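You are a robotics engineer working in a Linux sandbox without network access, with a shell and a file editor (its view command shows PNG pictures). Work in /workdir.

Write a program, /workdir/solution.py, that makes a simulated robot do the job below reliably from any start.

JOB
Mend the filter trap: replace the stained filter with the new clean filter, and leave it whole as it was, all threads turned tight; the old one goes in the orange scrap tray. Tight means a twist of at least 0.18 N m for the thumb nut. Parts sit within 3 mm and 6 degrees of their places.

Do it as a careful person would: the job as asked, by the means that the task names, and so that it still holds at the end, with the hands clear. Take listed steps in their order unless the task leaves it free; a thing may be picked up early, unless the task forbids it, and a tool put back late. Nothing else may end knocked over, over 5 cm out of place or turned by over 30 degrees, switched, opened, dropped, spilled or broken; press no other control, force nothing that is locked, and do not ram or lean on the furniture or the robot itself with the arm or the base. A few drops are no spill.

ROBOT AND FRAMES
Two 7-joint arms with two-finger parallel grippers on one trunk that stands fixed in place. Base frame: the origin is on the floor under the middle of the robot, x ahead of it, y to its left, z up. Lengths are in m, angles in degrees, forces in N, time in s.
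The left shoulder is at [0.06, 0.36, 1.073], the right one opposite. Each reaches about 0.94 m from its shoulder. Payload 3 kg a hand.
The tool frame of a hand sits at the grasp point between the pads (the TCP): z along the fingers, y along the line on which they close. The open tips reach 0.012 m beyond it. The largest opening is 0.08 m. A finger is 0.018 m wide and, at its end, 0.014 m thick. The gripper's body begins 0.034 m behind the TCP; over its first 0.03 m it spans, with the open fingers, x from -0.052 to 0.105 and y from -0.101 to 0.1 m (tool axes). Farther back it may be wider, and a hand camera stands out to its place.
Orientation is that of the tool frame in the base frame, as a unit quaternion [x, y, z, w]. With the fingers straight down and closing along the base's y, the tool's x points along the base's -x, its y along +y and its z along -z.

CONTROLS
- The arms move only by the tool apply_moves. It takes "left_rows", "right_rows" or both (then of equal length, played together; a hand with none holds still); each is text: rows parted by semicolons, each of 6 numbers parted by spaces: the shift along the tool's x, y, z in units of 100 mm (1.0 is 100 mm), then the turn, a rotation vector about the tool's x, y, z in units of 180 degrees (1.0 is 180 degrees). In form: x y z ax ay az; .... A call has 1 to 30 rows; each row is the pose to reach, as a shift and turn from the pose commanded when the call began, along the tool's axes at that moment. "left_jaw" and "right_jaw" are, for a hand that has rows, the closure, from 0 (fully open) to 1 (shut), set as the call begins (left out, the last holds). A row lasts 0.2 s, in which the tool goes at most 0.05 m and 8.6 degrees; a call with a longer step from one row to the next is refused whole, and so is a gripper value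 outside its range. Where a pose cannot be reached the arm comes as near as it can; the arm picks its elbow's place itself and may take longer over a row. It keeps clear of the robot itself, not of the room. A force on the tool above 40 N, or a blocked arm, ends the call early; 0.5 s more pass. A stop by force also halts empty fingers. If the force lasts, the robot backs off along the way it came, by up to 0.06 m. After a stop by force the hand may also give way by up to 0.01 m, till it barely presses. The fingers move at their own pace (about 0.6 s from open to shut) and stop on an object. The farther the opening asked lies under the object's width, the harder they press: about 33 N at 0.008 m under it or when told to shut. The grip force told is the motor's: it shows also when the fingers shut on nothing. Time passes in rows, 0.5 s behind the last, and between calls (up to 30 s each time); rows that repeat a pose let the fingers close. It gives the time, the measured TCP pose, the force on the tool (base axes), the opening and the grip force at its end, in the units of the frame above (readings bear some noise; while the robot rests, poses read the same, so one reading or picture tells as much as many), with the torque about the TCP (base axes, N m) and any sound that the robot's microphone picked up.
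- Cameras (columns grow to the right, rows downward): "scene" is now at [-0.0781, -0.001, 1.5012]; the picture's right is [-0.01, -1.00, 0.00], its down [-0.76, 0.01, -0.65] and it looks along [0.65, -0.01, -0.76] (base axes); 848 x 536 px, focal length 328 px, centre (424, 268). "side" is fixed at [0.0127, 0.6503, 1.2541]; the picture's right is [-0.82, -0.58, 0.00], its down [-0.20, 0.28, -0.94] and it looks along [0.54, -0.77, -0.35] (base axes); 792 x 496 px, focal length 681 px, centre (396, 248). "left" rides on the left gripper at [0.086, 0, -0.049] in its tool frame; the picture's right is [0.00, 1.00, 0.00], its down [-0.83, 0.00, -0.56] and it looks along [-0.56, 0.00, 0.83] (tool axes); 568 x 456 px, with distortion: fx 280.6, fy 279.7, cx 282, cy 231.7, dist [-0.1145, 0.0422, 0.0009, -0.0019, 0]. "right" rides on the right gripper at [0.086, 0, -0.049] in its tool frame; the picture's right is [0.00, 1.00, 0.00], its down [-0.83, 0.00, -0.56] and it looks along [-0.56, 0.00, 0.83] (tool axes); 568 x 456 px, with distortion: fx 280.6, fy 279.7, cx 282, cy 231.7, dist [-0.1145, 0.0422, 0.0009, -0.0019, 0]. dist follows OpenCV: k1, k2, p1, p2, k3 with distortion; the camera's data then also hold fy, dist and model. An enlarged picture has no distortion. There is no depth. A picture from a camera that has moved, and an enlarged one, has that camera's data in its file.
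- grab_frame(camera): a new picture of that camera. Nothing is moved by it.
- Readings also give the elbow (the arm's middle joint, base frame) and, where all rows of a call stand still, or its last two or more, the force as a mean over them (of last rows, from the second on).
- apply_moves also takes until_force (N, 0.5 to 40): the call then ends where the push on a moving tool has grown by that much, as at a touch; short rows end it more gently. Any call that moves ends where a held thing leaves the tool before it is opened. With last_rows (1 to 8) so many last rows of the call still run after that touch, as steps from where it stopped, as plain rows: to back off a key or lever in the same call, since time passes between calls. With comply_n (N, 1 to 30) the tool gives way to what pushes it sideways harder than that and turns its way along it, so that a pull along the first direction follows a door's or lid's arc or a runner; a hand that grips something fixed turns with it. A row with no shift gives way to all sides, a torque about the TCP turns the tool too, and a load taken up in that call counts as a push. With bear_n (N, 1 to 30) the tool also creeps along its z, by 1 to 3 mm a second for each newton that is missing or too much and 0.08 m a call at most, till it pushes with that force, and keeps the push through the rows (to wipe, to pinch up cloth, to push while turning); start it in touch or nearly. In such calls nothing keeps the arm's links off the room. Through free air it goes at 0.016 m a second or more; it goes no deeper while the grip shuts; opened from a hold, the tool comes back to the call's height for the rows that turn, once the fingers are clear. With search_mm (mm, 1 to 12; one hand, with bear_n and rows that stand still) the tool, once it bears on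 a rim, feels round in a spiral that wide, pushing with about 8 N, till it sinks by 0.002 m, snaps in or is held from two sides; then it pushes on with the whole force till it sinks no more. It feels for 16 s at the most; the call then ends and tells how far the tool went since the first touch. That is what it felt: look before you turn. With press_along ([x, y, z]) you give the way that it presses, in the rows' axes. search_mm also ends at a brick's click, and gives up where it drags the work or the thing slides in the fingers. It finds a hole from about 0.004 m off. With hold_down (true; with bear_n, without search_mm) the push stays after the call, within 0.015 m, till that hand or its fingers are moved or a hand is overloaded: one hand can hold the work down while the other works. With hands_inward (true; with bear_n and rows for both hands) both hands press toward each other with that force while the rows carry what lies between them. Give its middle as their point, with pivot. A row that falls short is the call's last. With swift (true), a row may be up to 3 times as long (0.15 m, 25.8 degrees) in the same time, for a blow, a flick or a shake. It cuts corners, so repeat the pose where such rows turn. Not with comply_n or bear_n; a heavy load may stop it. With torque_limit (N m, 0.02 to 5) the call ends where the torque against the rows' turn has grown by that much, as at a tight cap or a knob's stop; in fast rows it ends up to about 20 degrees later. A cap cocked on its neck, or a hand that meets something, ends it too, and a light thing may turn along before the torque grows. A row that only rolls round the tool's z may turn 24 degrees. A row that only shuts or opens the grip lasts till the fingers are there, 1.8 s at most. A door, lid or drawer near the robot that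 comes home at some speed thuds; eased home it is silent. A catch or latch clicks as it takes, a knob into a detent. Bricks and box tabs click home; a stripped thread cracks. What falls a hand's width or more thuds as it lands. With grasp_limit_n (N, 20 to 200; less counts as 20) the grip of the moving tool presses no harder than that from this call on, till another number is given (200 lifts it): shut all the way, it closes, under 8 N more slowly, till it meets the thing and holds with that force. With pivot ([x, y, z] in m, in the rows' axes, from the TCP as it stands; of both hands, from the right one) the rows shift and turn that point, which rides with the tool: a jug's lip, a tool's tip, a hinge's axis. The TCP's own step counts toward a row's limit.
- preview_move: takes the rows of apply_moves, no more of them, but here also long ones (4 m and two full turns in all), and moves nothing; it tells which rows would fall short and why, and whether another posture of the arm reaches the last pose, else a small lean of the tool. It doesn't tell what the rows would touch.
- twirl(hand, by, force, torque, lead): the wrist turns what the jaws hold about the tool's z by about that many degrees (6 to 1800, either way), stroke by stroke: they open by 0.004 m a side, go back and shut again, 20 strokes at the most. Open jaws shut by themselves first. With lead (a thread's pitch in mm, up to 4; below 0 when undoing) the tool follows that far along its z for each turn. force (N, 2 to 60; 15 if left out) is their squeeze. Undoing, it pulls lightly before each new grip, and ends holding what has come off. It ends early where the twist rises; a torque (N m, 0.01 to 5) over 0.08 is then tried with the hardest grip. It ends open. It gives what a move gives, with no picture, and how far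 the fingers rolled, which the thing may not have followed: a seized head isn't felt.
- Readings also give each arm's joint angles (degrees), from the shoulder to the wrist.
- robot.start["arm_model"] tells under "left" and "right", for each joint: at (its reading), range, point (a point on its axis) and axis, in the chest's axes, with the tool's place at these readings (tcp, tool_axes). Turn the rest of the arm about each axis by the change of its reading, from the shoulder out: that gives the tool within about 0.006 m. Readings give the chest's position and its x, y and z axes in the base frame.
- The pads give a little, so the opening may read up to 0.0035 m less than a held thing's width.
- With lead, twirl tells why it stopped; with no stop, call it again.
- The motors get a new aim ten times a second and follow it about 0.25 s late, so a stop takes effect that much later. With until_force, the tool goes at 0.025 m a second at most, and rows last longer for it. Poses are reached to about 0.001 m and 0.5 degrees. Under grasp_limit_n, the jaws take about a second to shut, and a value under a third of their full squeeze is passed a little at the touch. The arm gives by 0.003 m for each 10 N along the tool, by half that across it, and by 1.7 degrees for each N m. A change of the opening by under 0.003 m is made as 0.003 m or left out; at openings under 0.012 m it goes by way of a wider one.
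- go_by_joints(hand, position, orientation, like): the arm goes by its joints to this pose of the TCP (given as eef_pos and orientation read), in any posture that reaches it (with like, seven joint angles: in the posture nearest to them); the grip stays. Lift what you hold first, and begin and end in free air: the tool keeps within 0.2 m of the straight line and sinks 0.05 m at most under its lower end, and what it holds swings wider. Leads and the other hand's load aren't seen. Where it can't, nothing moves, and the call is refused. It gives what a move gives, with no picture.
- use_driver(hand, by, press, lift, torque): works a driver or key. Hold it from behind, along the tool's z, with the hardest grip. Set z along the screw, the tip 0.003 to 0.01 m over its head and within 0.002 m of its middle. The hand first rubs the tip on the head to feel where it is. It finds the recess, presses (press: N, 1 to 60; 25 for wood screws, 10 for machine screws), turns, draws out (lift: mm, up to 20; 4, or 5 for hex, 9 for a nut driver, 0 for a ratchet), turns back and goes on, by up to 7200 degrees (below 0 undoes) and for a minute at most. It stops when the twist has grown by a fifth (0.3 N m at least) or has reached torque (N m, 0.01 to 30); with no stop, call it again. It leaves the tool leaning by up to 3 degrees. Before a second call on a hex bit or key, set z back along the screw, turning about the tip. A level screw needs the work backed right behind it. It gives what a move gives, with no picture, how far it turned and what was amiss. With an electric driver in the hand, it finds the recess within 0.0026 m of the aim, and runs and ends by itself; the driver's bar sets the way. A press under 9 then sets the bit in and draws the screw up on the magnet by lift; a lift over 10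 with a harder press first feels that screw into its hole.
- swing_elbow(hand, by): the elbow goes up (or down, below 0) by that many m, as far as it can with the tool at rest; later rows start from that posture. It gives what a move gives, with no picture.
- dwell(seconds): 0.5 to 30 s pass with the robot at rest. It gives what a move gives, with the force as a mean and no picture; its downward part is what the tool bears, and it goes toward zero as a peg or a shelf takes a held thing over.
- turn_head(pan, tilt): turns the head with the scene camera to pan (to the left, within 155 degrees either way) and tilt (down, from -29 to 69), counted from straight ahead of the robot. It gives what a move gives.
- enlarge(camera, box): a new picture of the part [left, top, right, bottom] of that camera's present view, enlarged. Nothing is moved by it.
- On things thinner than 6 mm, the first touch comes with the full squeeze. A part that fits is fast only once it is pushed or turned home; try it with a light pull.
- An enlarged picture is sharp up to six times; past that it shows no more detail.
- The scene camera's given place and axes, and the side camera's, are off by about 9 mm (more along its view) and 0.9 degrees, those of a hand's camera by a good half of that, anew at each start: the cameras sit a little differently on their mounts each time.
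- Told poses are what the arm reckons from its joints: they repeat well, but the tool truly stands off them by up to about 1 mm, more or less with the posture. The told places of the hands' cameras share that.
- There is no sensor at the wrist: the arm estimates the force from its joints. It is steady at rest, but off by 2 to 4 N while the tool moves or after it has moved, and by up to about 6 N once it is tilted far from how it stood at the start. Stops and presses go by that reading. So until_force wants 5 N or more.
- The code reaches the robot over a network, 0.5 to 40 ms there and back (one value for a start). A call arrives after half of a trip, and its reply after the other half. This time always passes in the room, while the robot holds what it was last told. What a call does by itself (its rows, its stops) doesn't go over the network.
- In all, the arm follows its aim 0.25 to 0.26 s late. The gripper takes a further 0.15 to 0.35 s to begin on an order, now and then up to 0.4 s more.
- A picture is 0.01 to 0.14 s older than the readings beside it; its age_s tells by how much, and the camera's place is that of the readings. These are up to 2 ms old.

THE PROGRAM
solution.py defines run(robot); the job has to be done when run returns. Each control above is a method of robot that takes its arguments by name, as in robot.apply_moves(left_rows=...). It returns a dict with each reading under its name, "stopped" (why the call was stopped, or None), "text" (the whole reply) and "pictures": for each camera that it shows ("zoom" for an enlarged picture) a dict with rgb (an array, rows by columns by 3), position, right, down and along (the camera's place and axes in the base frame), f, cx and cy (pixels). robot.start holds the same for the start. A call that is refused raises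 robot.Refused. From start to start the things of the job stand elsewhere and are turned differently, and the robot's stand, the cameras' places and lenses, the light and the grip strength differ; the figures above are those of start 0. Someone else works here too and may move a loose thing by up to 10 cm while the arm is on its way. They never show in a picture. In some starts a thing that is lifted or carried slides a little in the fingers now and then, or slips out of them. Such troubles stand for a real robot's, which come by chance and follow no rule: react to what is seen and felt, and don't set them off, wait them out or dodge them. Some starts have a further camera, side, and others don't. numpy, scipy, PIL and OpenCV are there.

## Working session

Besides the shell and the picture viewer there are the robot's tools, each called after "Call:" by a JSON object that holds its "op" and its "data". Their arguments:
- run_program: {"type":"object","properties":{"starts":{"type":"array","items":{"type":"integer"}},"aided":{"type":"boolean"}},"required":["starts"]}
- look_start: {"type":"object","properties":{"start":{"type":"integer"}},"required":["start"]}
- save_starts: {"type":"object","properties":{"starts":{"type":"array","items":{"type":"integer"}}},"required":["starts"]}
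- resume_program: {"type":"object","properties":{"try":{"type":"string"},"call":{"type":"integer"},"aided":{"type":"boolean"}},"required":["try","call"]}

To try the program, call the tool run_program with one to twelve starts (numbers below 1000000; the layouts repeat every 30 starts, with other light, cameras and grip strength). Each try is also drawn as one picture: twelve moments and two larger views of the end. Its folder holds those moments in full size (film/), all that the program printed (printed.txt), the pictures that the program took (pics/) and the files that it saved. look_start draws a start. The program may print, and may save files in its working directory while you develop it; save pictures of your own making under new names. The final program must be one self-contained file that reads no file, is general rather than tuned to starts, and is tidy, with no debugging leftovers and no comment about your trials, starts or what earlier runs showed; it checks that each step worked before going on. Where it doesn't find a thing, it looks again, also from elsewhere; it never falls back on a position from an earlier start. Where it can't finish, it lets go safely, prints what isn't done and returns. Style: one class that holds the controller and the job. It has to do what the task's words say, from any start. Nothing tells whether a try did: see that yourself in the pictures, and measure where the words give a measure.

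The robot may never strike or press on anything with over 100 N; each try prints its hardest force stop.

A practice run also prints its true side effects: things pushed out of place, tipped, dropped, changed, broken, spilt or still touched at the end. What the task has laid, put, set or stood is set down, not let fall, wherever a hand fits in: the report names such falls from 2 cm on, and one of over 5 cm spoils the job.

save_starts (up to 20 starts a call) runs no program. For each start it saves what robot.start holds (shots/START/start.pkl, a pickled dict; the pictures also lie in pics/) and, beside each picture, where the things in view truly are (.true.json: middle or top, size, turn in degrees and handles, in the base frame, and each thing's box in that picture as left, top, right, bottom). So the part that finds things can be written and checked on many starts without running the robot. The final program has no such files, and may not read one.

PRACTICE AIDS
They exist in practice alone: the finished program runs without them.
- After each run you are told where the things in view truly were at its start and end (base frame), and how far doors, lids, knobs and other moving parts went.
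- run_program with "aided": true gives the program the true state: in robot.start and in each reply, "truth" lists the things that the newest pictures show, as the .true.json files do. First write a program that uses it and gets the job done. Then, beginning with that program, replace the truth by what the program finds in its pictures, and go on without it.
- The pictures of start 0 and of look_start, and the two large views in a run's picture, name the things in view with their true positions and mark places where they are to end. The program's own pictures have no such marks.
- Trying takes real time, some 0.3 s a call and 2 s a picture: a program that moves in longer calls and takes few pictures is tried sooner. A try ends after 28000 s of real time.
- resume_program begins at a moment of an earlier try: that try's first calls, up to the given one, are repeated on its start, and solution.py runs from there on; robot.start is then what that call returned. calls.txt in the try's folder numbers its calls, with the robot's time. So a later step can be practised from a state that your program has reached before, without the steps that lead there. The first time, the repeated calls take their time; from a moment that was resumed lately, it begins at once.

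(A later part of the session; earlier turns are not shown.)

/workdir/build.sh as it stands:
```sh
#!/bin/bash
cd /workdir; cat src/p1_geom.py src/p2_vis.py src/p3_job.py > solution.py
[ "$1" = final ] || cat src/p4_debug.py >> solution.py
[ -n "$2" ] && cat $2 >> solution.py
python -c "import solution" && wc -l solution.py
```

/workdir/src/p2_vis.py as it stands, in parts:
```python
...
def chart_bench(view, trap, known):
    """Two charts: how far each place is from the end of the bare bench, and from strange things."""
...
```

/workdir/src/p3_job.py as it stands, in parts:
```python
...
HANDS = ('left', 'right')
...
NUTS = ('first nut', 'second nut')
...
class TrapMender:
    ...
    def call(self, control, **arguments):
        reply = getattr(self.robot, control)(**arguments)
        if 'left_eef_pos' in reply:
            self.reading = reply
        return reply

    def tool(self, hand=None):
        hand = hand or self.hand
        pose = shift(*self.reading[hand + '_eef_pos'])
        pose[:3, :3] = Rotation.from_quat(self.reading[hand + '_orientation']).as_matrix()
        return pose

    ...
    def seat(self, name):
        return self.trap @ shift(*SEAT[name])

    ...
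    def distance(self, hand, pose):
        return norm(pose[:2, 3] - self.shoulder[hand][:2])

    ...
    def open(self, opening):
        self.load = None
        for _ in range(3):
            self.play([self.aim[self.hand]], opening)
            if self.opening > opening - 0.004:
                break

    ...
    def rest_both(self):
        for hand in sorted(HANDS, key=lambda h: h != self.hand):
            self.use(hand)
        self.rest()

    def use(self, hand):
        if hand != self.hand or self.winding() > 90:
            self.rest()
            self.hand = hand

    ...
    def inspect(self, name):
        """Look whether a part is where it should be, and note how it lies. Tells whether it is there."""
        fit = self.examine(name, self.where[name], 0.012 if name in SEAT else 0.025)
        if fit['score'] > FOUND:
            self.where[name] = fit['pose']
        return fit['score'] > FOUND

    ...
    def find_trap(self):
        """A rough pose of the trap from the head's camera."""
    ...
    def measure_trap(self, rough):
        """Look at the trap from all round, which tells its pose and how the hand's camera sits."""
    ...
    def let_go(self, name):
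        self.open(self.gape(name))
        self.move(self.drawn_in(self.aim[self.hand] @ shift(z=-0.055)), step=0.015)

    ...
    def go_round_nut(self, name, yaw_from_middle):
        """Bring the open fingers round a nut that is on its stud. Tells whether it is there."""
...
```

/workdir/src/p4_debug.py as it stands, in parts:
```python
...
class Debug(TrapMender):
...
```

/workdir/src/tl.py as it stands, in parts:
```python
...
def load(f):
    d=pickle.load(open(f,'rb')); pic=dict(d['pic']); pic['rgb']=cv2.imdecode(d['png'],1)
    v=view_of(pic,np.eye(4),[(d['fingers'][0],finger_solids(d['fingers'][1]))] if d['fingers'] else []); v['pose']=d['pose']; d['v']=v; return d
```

Call:
{"op": "run_program", "data": {"starts": [313,323,328,302,326,303,305,329,321,304,307,306], "aided": false}}

```text
start 313: the program ran to its end; ended at 700 s after 411 calls; force stops 0; side effects: none; picture: runs/032_start313/film.png
truly, at the start (base frame, m): clean filter middle [0.685, -0.112, 0.769], turned 104.0 degrees; red collar middle [0.77, 0.0, 0.803], turned -90.0 degrees; trap lid middle [0.77, 0.0, 0.825], turned -90.0 degrees; thumb nut middle [0.77, 0.05, 0.826], turned -90.0 degrees; thumb nut middle [0.77, -0.05, 0.826], turned -90.0 degrees; orange scrap tray top [0.845, -0.112, 0.767], turned -95.0 degrees; scrap tray middle [0.846, -0.112, 0.777], turned -95.0 degrees; bench scale tare button middle [0.874, 0.215, 0.779], slid to -0.0 (shut 0.0, open 0.002)
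truly, at the end (base frame, m): clean filter middle [0.77, 0.0, 0.799], turned 120.0 degrees; red collar middle [0.77, 0.0, 0.803], turned -85.0 degrees; trap lid middle [0.77, 0.0, 0.825], turned -90.0 degrees; thumb nut middle [0.77, 0.05, 0.826], turned 141.0 degrees; thumb nut middle [0.77, -0.05, 0.826], turned -129.0 degrees; stained filter middle [0.853, -0.122, 0.776], turned -105.0 degrees; orange scrap tray top [0.845, -0.112, 0.767], turned -95.0 degrees
truly, parts that move: bench scale tare button slides from 0 (shut) to 2 (open) mm: -0 at the start, -0 to -0 on the way, -0 at the end; cleaning spray trigger turns from 0 (shut) to 20 (open) degrees: -0 at the start, -0 to -0 on the way, -0 at the end
Trouble: the lid has left the fingers.
The trap is mended.

start 323: the program ran to its end; ended at 762 s after 449 calls; force stops 0; side effects: none; picture: runs/032_start323/film.png
truly, at the start (base frame, m): clean filter middle [0.65, -0.153, 0.769], turned -143.0 degrees; red collar middle [0.77, 0.05, 0.803], turned -90.0 degrees; trap lid middle [0.77, 0.05, 0.825], turned -90.0 degrees; thumb nut middle [0.77, 0.1, 0.826], turned -90.0 degrees; thumb nut middle [0.77, 0.0, 0.826], turned -90.0 degrees; orange scrap tray top [0.811, -0.152, 0.764], turned 178.0 degrees; bench scale tare button middle [0.874, 0.265, 0.779], slid to -0.0 (shut 0.0, open 0.002); scrap tray middle [0.811, -0.152, 0.774], turned 178.0 degrees
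truly, at the end (base frame, m): clean filter middle [0.77, 0.05, 0.799], turned -142.0 degrees; red collar middle [0.769, 0.05, 0.803], turned -113.0 degrees; trap lid middle [0.77, 0.05, 0.825], turned -90.0 degrees; thumb nut middle [0.77, 0.1, 0.826], turned -102.0 degrees; thumb nut middle [0.77, 0.0, 0.826], turned -113.0 degrees; stained filter middle [0.812, -0.152, 0.773], turned 0.0 degrees; orange scrap tray top [0.811, -0.152, 0.764], turned 178.0 degrees
truly, parts that move: bench scale tare button slides from 0 (shut) to 2 (open) mm: -0 at the start, -0 to -0 on the way, -0 at the end; cleaning spray trigger turns from 0 (shut) to 20 (open) degrees: -0 at the start, -0 to -0 on the way, -0 at the end
Trouble: the collar has left the fingers.
Trouble: the collar has left the fingers.
The trap is mended.

start 328: the program ran to its end; ended at 722 s after 423 calls; force stops 0; side effects: none; picture: runs/032_start328/film.png
truly, at the start (base frame, m): clean filter middle [0.677, -0.075, 0.769], turned 137.0 degrees; red collar middle [0.77, 0.05, 0.803], turned -90.0 degrees; trap lid middle [0.77, 0.05, 0.825], turned -90.0 degrees; thumb nut middle [0.77, 0.1, 0.826], turned -90.0 degrees; thumb nut middle [0.77, 0.0, 0.826], turned -90.0 degrees; orange scrap tray top [0.848, -0.135, 0.764], turned 45.0 degrees
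truly, at the end (base frame, m): clean filter middle [0.77, 0.05, 0.799], turned 148.0 degrees; red collar middle [0.77, 0.05, 0.803], turned -83.0 degrees; trap lid middle [0.77, 0.05, 0.825], turned -90.0 degrees; thumb nut middle [0.77, 0.1, 0.826], turned -133.0 degrees; thumb nut middle [0.77, 0.0, 0.826], turned 134.0 degrees; stained filter middle [0.849, -0.135, 0.773], turned -132.0 degrees; orange scrap tray top [0.848, -0.135, 0.764], turned 45.0 degrees
truly, parts that move: bench scale tare button slides from 0 (shut) to 2 (open) mm: -0 at the start, -0 to -0 on the way, -0 at the end; cleaning spray trigger turns from 0 (shut) to 20 (open) degrees: -0 at the start, -0 to -0 on the way, -0 at the end
Trouble: the second nut has left the fingers.
The trap is mended.

start 302: the program ran to its end; ended at 644 s after 380 calls; force stops 0; side effects: none; picture: runs/032_start302/film.png
truly, at the start (base frame, m): clean filter middle [0.788, 0.063, 0.769], turned -132.0 degrees; red collar middle [0.67, 0.2, 0.803], turned -90.0 degrees; trap lid middle [0.67, 0.2, 0.825], turned -90.0 degrees; thumb nut middle [0.67, 0.25, 0.826], turned -90.0 degrees; thumb nut middle [0.67, 0.15, 0.826], turned -90.0 degrees; orange scrap tray top [0.656, 0.002, 0.764], turned 108.0 degrees; scrap tray middle [0.656, 0.002, 0.774], turned 108.0 degrees; bench scale tare button middle [0.774, 0.415, 0.779], slid to -0.0 (shut 0.0, open 0.002); sponge middle [0.93, 0.01, 0.776]
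truly, at the end (base frame, m): clean filter middle [0.67, 0.2, 0.799], turned 168.0 degrees; red collar middle [0.67, 0.2, 0.803], turned -90.0 degrees; trap lid middle [0.67, 0.199, 0.825], turned -90.0 degrees; thumb nut middle [0.67, 0.25, 0.826], turned -98.0 degrees; thumb nut middle [0.67, 0.15, 0.826], turned -119.0 degrees; stained filter middle [0.654, 0.0, 0.773], turned -60.0 degrees; orange scrap tray top [0.656, 0.002, 0.764], turned 108.0 degrees
truly, parts that move: bench scale tare button slides from 0 (shut) to 2 (open) mm: -0 at the start, -0 to -0 on the way, -0 at the end; cleaning spray trigger turns from 0 (shut) to 20 (open) degrees: -0 at the start, -0 to -0 on the way, -0 at the end
The trap is mended.

start 326: the program ran to its end; ended at 713 s after 398 calls; force stops 0; side effects: none; picture: runs/032_start326/film.png
truly, at the start (base frame, m): clean filter middle [0.557, -0.221, 0.769], turned -8.0 degrees; red collar middle [0.67, 0.0, 0.803], turned -90.0 degrees; trap lid middle [0.67, 0.0, 0.825], turned -90.0 degrees; thumb nut middle [0.67, 0.05, 0.826], turned -90.0 degrees; thumb nut middle [0.67, -0.05, 0.826], turned -90.0 degrees; orange scrap tray top [0.681, -0.199, 0.764], turned 180.0 degrees; bench scale tare button middle [0.774, 0.215, 0.779], slid to -0.0 (shut 0.0, open 0.002); batch card middle [0.81, 0.07, 0.761], turned -86.0 degrees; scrap tray middle [0.681, -0.199, 0.774], turned 180.0 degrees; bench scale middle [0.86, 0.27, 0.769], turned -90.0 degrees
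truly, at the end (base frame, m): clean filter middle [0.67, 0.0, 0.799], turned 11.0 degrees; red collar middle [0.67, -0.001, 0.803], turned -91.0 degrees; trap lid middle [0.67, 0.0, 0.825], turned -90.0 degrees; thumb nut middle [0.67, 0.05, 0.826], turned 151.0 degrees; thumb nut middle [0.67, -0.05, 0.826], turned -114.0 degrees; stained filter middle [0.679, -0.199, 0.773], turned -75.0 degrees; orange scrap tray top [0.681, -0.199, 0.764], turned 180.0 degrees
truly, parts that move: bench scale tare button slides from 0 (shut) to 2 (open) mm: -0 at the start, -0 to -0 on the way, -0 at the end; cleaning spray trigger turns from 0 (shut) to 20 (open) degrees: -0 at the start, -0 to -0 on the way, -0 at the end
The trap is mended.

start 303: the program ran to its end; ended at 670 s after 396 calls; force stops 0; side effects: none; picture: runs/032_start303/film.png
truly, at the start (base frame, m): clean filter middle [0.594, -0.137, 0.769], turned 111.0 degrees; red collar middle [0.72, 0.05, 0.803], turned -90.0 degrees; trap lid middle [0.72, 0.05, 0.825], turned -90.0 degrees; thumb nut middle [0.72, 0.1, 0.826], turned -90.0 degrees; thumb nut middle [0.72, 0.0, 0.826], turned -90.0 degrees; orange scrap tray top [0.754, -0.125, 0.764], turned -132.0 degrees; scrap tray middle [0.754, -0.125, 0.774], turned -132.0 degrees
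truly, at the end (base frame, m): clean filter middle [0.72, 0.05, 0.799], turned 111.0 degrees; red collar middle [0.721, 0.05, 0.803], turned -101.0 degrees; trap lid middle [0.721, 0.05, 0.825], turned -90.0 degrees; thumb nut middle [0.72, 0.1, 0.826], turned -122.0 degrees; thumb nut middle [0.72, 0.0, 0.826], turned 143.0 degrees; stained filter middle [0.754, -0.124, 0.773], turned -135.0 degrees; orange scrap tray top [0.754, -0.125, 0.764], turned -132.0 degrees
truly, parts that move: bench scale tare button slides from 0 (shut) to 2 (open) mm: -0 at the start, -0 to -0 on the way, -0 at the end; cleaning spray trigger turns from 0 (shut) to 20 (open) degrees: -0 at the start, -0 to -0 on the way, -0 at the end
The trap is mended.

start 305: the program ran to its end; ended at 654 s after 387 calls; force stops 0; side effects: none; picture: runs/032_start305/film.png
truly, at the start (base frame, m): clean filter middle [0.603, 0.073, 0.769], turned 12.0 degrees; red collar middle [0.72, 0.05, 0.803], turned -90.0 degrees; trap lid middle [0.72, 0.05, 0.825], turned -90.0 degrees; thumb nut middle [0.72, 0.1, 0.826], turned -90.0 degrees; thumb nut middle [0.72, 0.0, 0.826], turned -90.0 degrees; orange scrap tray top [0.757, -0.138, 0.764], turned 138.0 degrees; scrap tray middle [0.757, -0.138, 0.774], turned 138.0 degrees; bench scale tare button middle [0.824, 0.265, 0.779], slid to -0.0 (shut 0.0, open 0.002)
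truly, at the end (base frame, m): clean filter middle [0.72, 0.05, 0.799], turned 2.0 degrees; red collar middle [0.72, 0.05, 0.803], turned -104.0 degrees; trap lid middle [0.72, 0.049, 0.825], turned -90.0 degrees; thumb nut middle [0.72, 0.1, 0.826], turned -129.0 degrees; thumb nut middle [0.72, 0.0, 0.826], turned 135.0 degrees; stained filter middle [0.759, -0.139, 0.773], turned -120.0 degrees; orange scrap tray top [0.757, -0.138, 0.764], turned 138.0 degrees
truly, parts that move: bench scale tare button slides from 0 (shut) to 2 (open) mm: -0 at the start, -0 to -0 on the way, -0 at the end; cleaning spray trigger turns from 0 (shut) to 20 (open) degrees: -0 at the start, -0 to -0 on the way, -0 at the end
The trap is mended.

start 329: the program ran to its end; ended at 714 s after 411 calls; force stops 0; side effects: none; picture: runs/032_start329/film.png
truly, at the start (base frame, m): clean filter middle [0.557, 0.054, 0.769], turned 90.0 degrees; red collar middle [0.67, 0.0, 0.803], turned -90.0 degrees; trap lid middle [0.67, 0.0, 0.825], turned -90.0 degrees; thumb nut middle [0.67, 0.05, 0.826], turned -90.0 degrees; thumb nut middle [0.67, -0.05, 0.826], turned -90.0 degrees; orange scrap tray top [0.748, -0.162, 0.764], turned -20.0 degrees; scrap tray middle [0.748, -0.162, 0.774], turned -20.0 degrees; sponge middle [0.93, -0.19, 0.776]; bench scale tare button middle [0.774, 0.215, 0.779], slid to -0.0 (shut 0.0, open 0.002); ink pad middle [0.935, -0.05, 0.768], turned -90.0 degrees
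truly, at the end (base frame, m): clean filter middle [0.67, 0.0, 0.799], turned 122.0 degrees; red collar middle [0.67, 0.0, 0.803], turned -91.0 degrees; trap lid middle [0.67, 0.0, 0.825], turned -90.0 degrees; thumb nut middle [0.67, 0.05, 0.826], turned 139.0 degrees; thumb nut middle [0.67, -0.05, 0.826], turned -115.0 degrees; stained filter middle [0.753, -0.162, 0.773], turned -105.0 degrees; orange scrap tray top [0.748, -0.162, 0.764], turned -20.0 degrees
truly, parts that move: bench scale tare button slides from 0 (shut) to 2 (open) mm: -0 at the start, -0 to -0 on the way, -0 at the end; cleaning spray trigger turns from 0 (shut) to 20 (open) degrees: -0 at the start, -0 to -0 on the way, -0 at the end
The trap is mended.

start 321: the program ran to its end; ended at 630 s after 383 calls; force stops 0; side effects: none; picture: runs/032_start321/film.png
truly, at the start (base frame, m): clean filter middle [0.415, -0.021, 0.769], turned 42.0 degrees; red collar middle [0.57, 0.2, 0.803], turned -90.0 degrees; trap lid middle [0.57, 0.2, 0.825], turned -90.0 degrees; thumb nut middle [0.57, 0.25, 0.826], turned -90.0 degrees; thumb nut middle [0.57, 0.15, 0.826], turned -90.0 degrees; orange scrap tray top [0.591, 0.004, 0.764], turned -25.0 degrees; scrap tray middle [0.591, 0.004, 0.774], turned -25.0 degrees; bench scale tare button middle [0.674, 0.415, 0.779], slid to -0.0 (shut 0.0, open 0.002); bench scale middle [0.76, 0.47, 0.769], turned -90.0 degrees; batch card middle [0.71, 0.27, 0.761], turned -86.0 degrees; sponge middle [0.83, 0.01, 0.776]; ink pad middle [0.835, 0.15, 0.768], turned -90.0 degrees; vaporiser core middle [0.708, 0.663, 0.772], turned -86.0 degrees; rubber stamp middle [0.83, 0.27, 0.799], turned -90.0 degrees; cleaning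 spray trigger middle [0.99, -0.029, 0.94], turned to -0.0 degrees (shut 0.0, open 20.0); vaporiser core middle [0.725, 0.709, 0.772], turned 78.0 degrees
truly, at the end (base frame, m): clean filter middle [0.57, 0.199, 0.799], turned 23.0 degrees; red collar middle [0.57, 0.2, 0.803], turned -51.0 degrees; trap lid middle [0.571, 0.199, 0.825], turned -90.0 degrees; thumb nut middle [0.57, 0.25, 0.826], turned -106.0 degrees; thumb nut middle [0.57, 0.15, 0.826], turned -101.0 degrees; stained filter middle [0.592, 0.004, 0.773], turned -131.0 degrees; orange scrap tray top [0.591, 0.004, 0.764], turned -25.0 degrees; bench scale tare button middle [0.674, 0.415, 0.779], slid to -0.0 (shut 0.0, open 0.002)
truly, parts that move: bench scale tare button slides from 0 (shut) to 2 (open) mm: -0 at the start, -0 to -0 on the way, -0 at the end; cleaning spray trigger turns from 0 (shut) to 20 (open) degrees: -0 at the start, -0 to -0 on the way, -0 at the end
The trap is mended.

start 304: the program ran to its end; ended at 745 s after 427 calls; force stops 0; side effects: none; picture: runs/032_start304/film.png
truly, at the start (base frame, m): clean filter middle [0.468, 0.072, 0.769], turned 150.0 degrees; red collar middle [0.57, 0.1, 0.803], turned -90.0 degrees; trap lid middle [0.57, 0.1, 0.825], turned -90.0 degrees; thumb nut middle [0.57, 0.15, 0.826], turned -90.0 degrees; thumb nut middle [0.57, 0.05, 0.826], turned -90.0 degrees; orange scrap tray top [0.578, -0.022, 0.767], turned -110.0 degrees; bench scale tare button middle [0.674, 0.315, 0.779], slid to -0.0 (shut 0.0, open 0.002); batch card middle [0.71, 0.17, 0.761], turned -86.0 degrees; bench scale middle [0.76, 0.37, 0.769], turned -90.0 degrees; scrap tray middle [0.578, -0.023, 0.777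], turned -110.0 degrees; sponge middle [0.83, -0.09, 0.776]; cleaning spray trigger middle [0.99, -0.129, 0.94], turned to -0.0 degrees (shut 0.0, open 20.0); rubber stamp middle [0.83, 0.17, 0.799], turned -90.0 degrees; vaporiser core middle [0.708, 0.563, 0.772], turned -86.0 degrees; ink pad middle [0.835, 0.05, 0.768], turned -90.0 degrees; cleaning spray middle [0.98, -0.1, 0.872], turned 110.0 degrees
truly, at the end (base frame, m): clean filter middle [0.57, 0.1, 0.799], turned 152.0 degrees; red collar middle [0.57, 0.1, 0.803], turned -109.0 degrees; trap lid middle [0.571, 0.1, 0.825], turned -90.0 degrees; thumb nut middle [0.57, 0.15, 0.826], turned -113.0 degrees; thumb nut middle [0.57, 0.05, 0.826], turned 77.0 degrees; stained filter middle [0.586, -0.025, 0.776], turned 90.0 degrees; orange scrap tray top [0.578, -0.023, 0.767], turned -110.0 degrees
truly, parts that move: bench scale tare button slides from 0 (shut) to 2 (open) mm: -0 at the start, -0 to -0 on the way, -0 at the end; cleaning spray trigger turns from 0 (shut) to 20 (open) degrees: -0 at the start, -0 to -0 on the way, -0 at the end
Trouble: the first nut has left the fingers.
Trouble: the second nut has left the fingers.
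The trap is mended.

start 307: the program ran to its end; ended at 668 s after 396 calls; force stops 0; side effects: none; picture: runs/032_start307/film.png
truly, at the start (base frame, m): clean filter middle [0.639, 0.089, 0.769], turned 12.0 degrees; red collar middle [0.72, 0.2, 0.803], turned -90.0 degrees; trap lid middle [0.72, 0.2, 0.825], turned -90.0 degrees; thumb nut middle [0.72, 0.25, 0.826], turned -90.0 degrees; thumb nut middle [0.72, 0.15, 0.826], turned -90.0 degrees; orange scrap tray top [0.792, 0.086, 0.767], turned -86.0 degrees
truly, at the end (base frame, m): clean filter middle [0.72, 0.2, 0.799], turned -27.0 degrees; red collar middle [0.72, 0.2, 0.803], turned -80.0 degrees; trap lid middle [0.72, 0.2, 0.825], turned -90.0 degrees; thumb nut middle [0.72, 0.25, 0.826], turned -80.0 degrees; thumb nut middle [0.72, 0.15, 0.826], turned -117.0 degrees; stained filter middle [0.791, 0.086, 0.776], turned 106.0 degrees; orange scrap tray top [0.792, 0.086, 0.767], turned -86.0 degrees
truly, parts that move: bench scale tare button slides from 0 (shut) to 2 (open) mm: -0 at the start, -0 to -0 on the way, -0 at the end; cleaning spray trigger turns from 0 (shut) to 20 (open) degrees: -0 at the start, -0 to -0 on the way, -0 at the end
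The trap is mended.

start 306: the program ran to its end; ended at 668 s after 390 calls; force stops 0; side effects: none; picture: runs/032_start306/film.png
truly, at the start (base frame, m): clean filter middle [0.686, -0.043, 0.769], turned 107.0 degrees; red collar middle [0.57, 0.1, 0.803], turned -90.0 degrees; trap lid middle [0.57, 0.1, 0.825], turned -90.0 degrees; thumb nut middle [0.57, 0.15, 0.826], turned -90.0 degrees; thumb nut middle [0.57, 0.05, 0.826], turned -90.0 degrees; orange scrap tray top [0.527, -0.053, 0.764], turned 81.0 degrees; bench scale tare button middle [0.674, 0.315, 0.779], slid to -0.0 (shut 0.0, open 0.002); bench scale middle [0.76, 0.37, 0.769], turned -90.0 degrees; batch card middle [0.71, 0.17, 0.761], turned -86.0 degrees; scrap tray middle [0.527, -0.053, 0.774], turned 81.0 degrees; rubber stamp middle [0.83, 0.17, 0.799], turned -90.0 degrees; vaporiser core middle [0.708, 0.563, 0.772], turned -86.0 degrees; vaporiser core middle [0.725, 0.609, 0.772], turned 78.0 degrees; ink pad middle [0.835, 0.05, 0.768], turned -90.0 degrees
truly, at the end (base frame, m): clean filter middle [0.57, 0.1, 0.799], turned 126.0 degrees; red collar middle [0.57, 0.1, 0.803], turned -80.0 degrees; trap lid middle [0.57, 0.099, 0.825], turned -90.0 degrees; thumb nut middle [0.57, 0.15, 0.826], turned -114.0 degrees; thumb nut middle [0.57, 0.05, 0.826], turned 137.0 degrees; stained filter middle [0.526, -0.054, 0.773], turned -29.0 degrees; orange scrap tray top [0.527, -0.053, 0.764], turned 81.0 degrees
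truly, parts that move: bench scale tare button slides from 0 (shut) to 2 (open) mm: -0 at the start, -0 to -0 on the way, -0 at the end; cleaning spray trigger turns from 0 (shut) to 20 (open) degrees: -0 at the start, -0 to -0 on the way, -0 at the end
The trap is mended.
```

View /workdir/runs/032_start304/film.png

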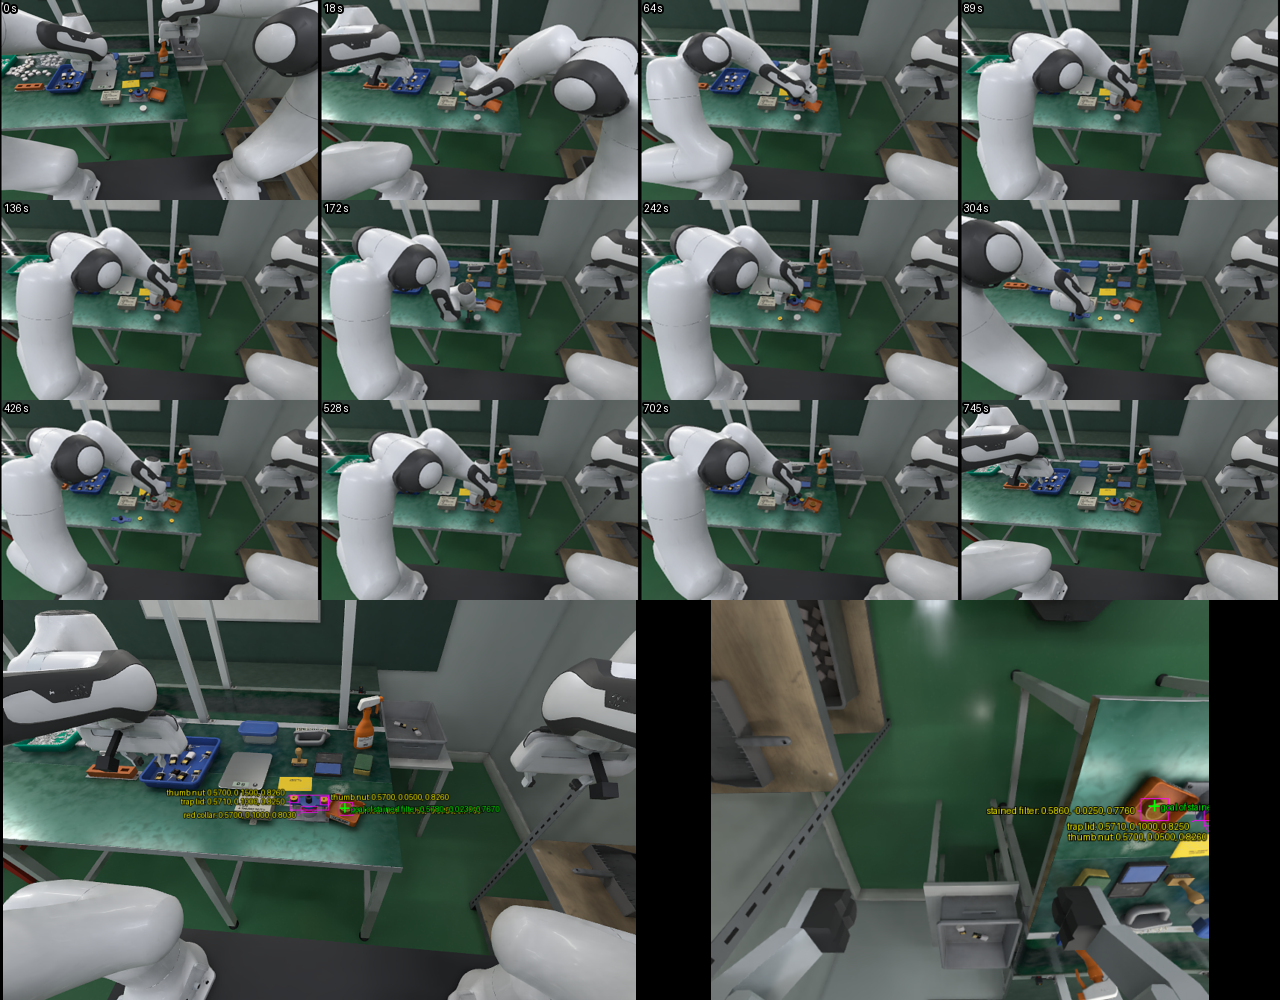

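```bash
cd /workdir && cat x_torque.py; tail -3 runs/032_start304/calls.txt; ls runs/032_start304 runs/032_start304/pics | head -20
```

```text
def resume(robot, run_dir, state):
    me = Debug.__new__(Debug); me.__dict__.update(pickle.load(open('/workdir/runs/%s/state%04d.pkl' % (run_dir, state), 'rb')))
    me.robot = robot; me.reading = robot.start
    for h in HANDS:
        if h not in robot.start['pictures']: robot.start['pictures'][h] = robot.grab_frame(camera=h)['pictures'][h]
    me.aim = {h: me.tool(h) for h in HANDS}; me.ncall = 0
    return me

def run(robot):
    me = resume(robot, '014_start56', 338)
    name = 'second nut'; me.hand = 'left'; me.where[name] = me.seat(name); me.resting['left'] = False
    def yaw():
        p = me.inspect(name, me.seat(name), 0.004)
        t = min([t for t in me.truth if t['name'] == 'thumb nut'], key=lambda t: norm(np.array(t['centre'][:2]) - me.seat(name)[:2, 3]))
        return '%.1f/%d' % ((heading(p) % 30) if p is not None else -1, t['yaw'])
    for rep in range(3):
        me.roll_back(0 + 11 * rep); me.move(me.over_stud(name, 0 + 11 * rep)); out = ['tight ' + yaw()]
        me.shut(name); me.roll(-40); me.open(0.037); out.append('loose ' + yaw())
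        for tq in (0.1, 0.14, 0.18, 0.22, 0.26, 0.3, 0.35, 0.42):
            r = me.call('twirl', hand='left', by=60, force=30, torque=tq, lead=1); me.aim['left'] = me.tool(); me.open(0.037)
            out.append('%.2f:%s%d %s' % (tq, 'T' if 'torque asked' in r['text'] else '-', r['fingers rolled'], yaw()))
        print(' | '.join(out))
425 741.3 s apply_moves
426 742.7 s apply_moves
427 745.2 s apply_moves
runs/032_start304:
calls.txt
film
film.png
pics
printed.txt
solution.py

runs/032_start304/pics:
000_left.json
000_left.png
000_right.json
000_right.png
000_scene.json
000_scene.png
000_side.json
000_side.png
005_scene.json
005_scene.png
006_zoom.json
```

```bash
cd /workdir && cat > x_tq2.py <<'E'

def run(robot):
    for h in HANDS:
        if h not in robot.start['pictures']: robot.start['pictures'][h] = robot.grab_frame(camera=h)['pictures'][h]
    if 'arm_model' not in robot.start: robot.start['arm_model'] = pickle.load(open(sorted(__import__('glob').glob('/workdir/shots/*/start.pkl'))[0], 'rb'))['arm_model']
    me = Debug(robot); me.rest_both(); view, rough = me.find_trap()
    me.use(min(HANDS, key=lambda h: me.distance(h, rough))); me.measure_trap(rough)
    me.traps = {h: me.trap for h in HANDS}; me.where = {n: me.seat(n) for n in NUTS}
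    me.bare, me.strange = chart_bench(view, me.trap, [])
    for name in NUTS:
        def yaw():
            me.inspect(name)
            t = min([t for t in me.truth if t['name'] == 'thumb nut'], key=lambda t: norm(np.array(t['centre'][:2]) - me.seat(name)[:2, 3]))
            return t['yaw']
        me.go_round_nut(name, 60); out = [name, 'as left %d' % yaw()]
        for tq in (0.18, 0.25, 0.33):
            r = me.call('twirl', hand=me.hand, by=60, force=30, torque=tq, lead=1); me.aim[me.hand] = me.tool(); me.open(0.037)
            out.append('%.2f: %s, true yaw %d' % (tq, 'reached' if 'torque asked' in r['text'] else 'NOT', yaw()))
        print(' | '.join(out)); me.let_go(name)
E
./build.sh dev x_tq2.py
```

```text
1610 solution.py
```

Call:
{"op": "resume_program", "data": {"try": "032_start304", "call": 427, "aided": true}}

```text
start 304: the program crashed; ended at 769 s after 23 calls; force stops 0; side effects: none; picture: runs/033_start304/film.png
truly, at the start (base frame, m): clean filter middle [0.468, 0.072, 0.769], turned 150.0 degrees; red collar middle [0.57, 0.1, 0.803], turned -90.0 degrees; trap lid middle [0.57, 0.1, 0.825], turned -90.0 degrees; thumb nut middle [0.57, 0.15, 0.826], turned -90.0 degrees; thumb nut middle [0.57, 0.05, 0.826], turned -90.0 degrees; orange scrap tray top [0.578, -0.022, 0.767], turned -110.0 degrees; bench scale tare button middle [0.674, 0.315, 0.779], slid to -0.0 (shut 0.0, open 0.002); batch card middle [0.71, 0.17, 0.761], turned -86.0 degrees; bench scale middle [0.76, 0.37, 0.769], turned -90.0 degrees; scrap tray middle [0.578, -0.023, 0.777], turned -110.0 degrees; sponge middle [0.83, -0.09, 0.776]; cleaning spray trigger middle [0.99, -0.129, 0.94], turned to -0.0 degrees (shut 0.0,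 open 20.0); rubber stamp middle [0.83, 0.17, 0.799], turned -90.0 degrees; vaporiser core middle [0.708, 0.563, 0.772], turned -86.0 degrees; ink pad middle [0.835, 0.05, 0.768], turned -90.0 degrees; cleaning spray middle [0.98, -0.1, 0.872], turned 110.0 degrees
truly, at the end (base frame, m): clean filter middle [0.57, 0.1, 0.799], turned 152.0 degrees; red collar middle [0.57, 0.1, 0.803], turned -109.0 degrees; trap lid middle [0.571, 0.1, 0.825], turned -90.0 degrees; thumb nut middle [0.57, 0.15, 0.826], turned -113.0 degrees; thumb nut middle [0.57, 0.05, 0.826], turned 77.0 degrees; stained filter middle [0.586, -0.025, 0.776], turned 90.0 degrees; orange scrap tray top [0.578, -0.023, 0.767], turned -110.0 degrees; scrap tray middle [0.578, -0.023, 0.777], turned -110.0 degrees; batch card middle [0.71, 0.17, 0.761], turned -86.0 degrees; bench scale tare button middle [0.674, 0.315, 0.779], slid to -0.0 (shut 0.0, open 0.002); ink pad middle [0.835, 0.05, 0.768], turned -90.0 degrees; rubber stamp middle [0.83, 0.17, 0.799], turned -90.0 degrees; sponge middle [0.83, -0.09, 0.776]; bench scale middle [0.76, 0.37, 0.769], turned -90.0 degrees; bench brush middle [0.99, 0.135, 0.786], turned -90.0 degrees
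truly, parts that move: bench scale tare button slides from 0 (shut) to 2 (open) mm: -0 at the start, -0 to -0 on the way, -0 at the end; cleaning spray trigger turns from 0 (shut) to 20 (open) degrees: -0 at the start, -0 to -0 on the way, -0 at the end
Traceback (most recent call last):
  File "solution.py", line 1600, in run
    me.bare, me.strange = chart_bench(view, me.trap, [])
                          ~~~~~~~~~~~^^^^^^^^^^^^^^^^^^^
  File "solution.py", line 564, in chart_bench
    familiar = (cv2.dilate(familiar, disc_kernel(0.015)) > 0) | (distance < 0.085)
               ~~~~~~~~~~~~~~~~~~~~~~~~~~~~~~~~~~~~~~~~~~~~~~~^~~~~~~~~~~~~~~~~~~~
ValueError: operands could not be broadcast together with shapes (4,1) (400,600)
```

```bash
cd /workdir && sed -i "s/chart_bench(view, me.trap, \[\])/chart_bench(view, me.trap, [(SHAPES['trap'], me.trap)])/" x_tq2.py && ./build.sh dev x_tq2.py
```

```text
1610 solution.py
```

Call:
{"op": "resume_program", "data": {"try": "032_start304", "call": 427, "aided": true}}

```text
start 304: the program ran to its end; ended at 869 s after 53 calls; force stops 0; side effects: none; picture: runs/034_start304/film.png
truly, at the start (base frame, m): clean filter middle [0.468, 0.072, 0.769], turned 150.0 degrees; red collar middle [0.57, 0.1, 0.803], turned -90.0 degrees; trap lid middle [0.57, 0.1, 0.825], turned -90.0 degrees; thumb nut middle [0.57, 0.15, 0.826], turned -90.0 degrees; thumb nut middle [0.57, 0.05, 0.826], turned -90.0 degrees; orange scrap tray top [0.578, -0.022, 0.767], turned -110.0 degrees; bench scale tare button middle [0.674, 0.315, 0.779], slid to -0.0 (shut 0.0, open 0.002); batch card middle [0.71, 0.17, 0.761], turned -86.0 degrees; bench scale middle [0.76, 0.37, 0.769], turned -90.0 degrees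; scrap tray middle [0.578, -0.023, 0.777], turned -110.0 degrees; sponge middle [0.83, -0.09, 0.776]; cleaning spray trigger middle [0.99, -0.129, 0.94], turned to -0.0 degrees (shut 0.0, open 20.0); rubber stamp middle [0.83, 0.17, 0.799], turned -90.0 degrees; vaporiser core middle [0.708, 0.563, 0.772], turned -86.0 degrees; ink pad middle [0.835, 0.05, 0.768], turned -90.0 degrees; cleaning spray middle [0.98, -0.1, 0.872], turned 110.0 degrees
truly, at the end (base frame, m): red collar middle [0.57, 0.1, 0.803], turned -109.0 degrees; trap lid middle [0.571, 0.1, 0.825], turned -90.0 degrees; thumb nut middle [0.57, 0.15, 0.826], turned -117.0 degrees; thumb nut middle [0.57, 0.05, 0.826], turned 76.0 degrees; stained filter middle [0.586, -0.025, 0.776], turned 90.0 degrees; orange scrap tray top [0.578, -0.023, 0.767], turned -110.0 degrees; batch card middle [0.71, 0.17, 0.761], turned -86.0 degrees; scrap tray middle [0.578, -0.023, 0.777], turned -110.0 degrees; bench scale tare button middle [0.674, 0.315, 0.779], slid to -0.0 (shut 0.0, open 0.002); rubber stamp middle [0.83, 0.17, 0.799], turned -90.0 degrees; ink pad middle [0.835, 0.05, 0.768], turned -90.0 degrees; bench scale middle [0.76, 0.37, 0.769], turned -90.0 degrees; sponge middle [0.83, -0.09, 0.776]; bench brush middle [0.99, 0.135, 0.786], turned -90.0 degrees
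truly, parts that move: bench scale tare button slides from 0 (shut) to 2 (open) mm: -0 at the start, -0 to -0 on the way, -0 at the end; cleaning spray trigger turns from 0 (shut) to 20 (open) degrees: -0 at the start, -0 to -0 on the way, -0 at the end
first nut | as left 77 | 0.18: reached, true yaw 77 | 0.25: reached, true yaw 77 | 0.33: reached, true yaw 76
second nut | as left -113 | 0.18: reached, true yaw -113 | 0.25: reached, true yaw -114 | 0.33: reached, true yaw -117
```

```bash
cd /workdir && ./build.sh final && cmp solution.py final_v2.py && echo same
```

```text
1493 solution.py
same
```

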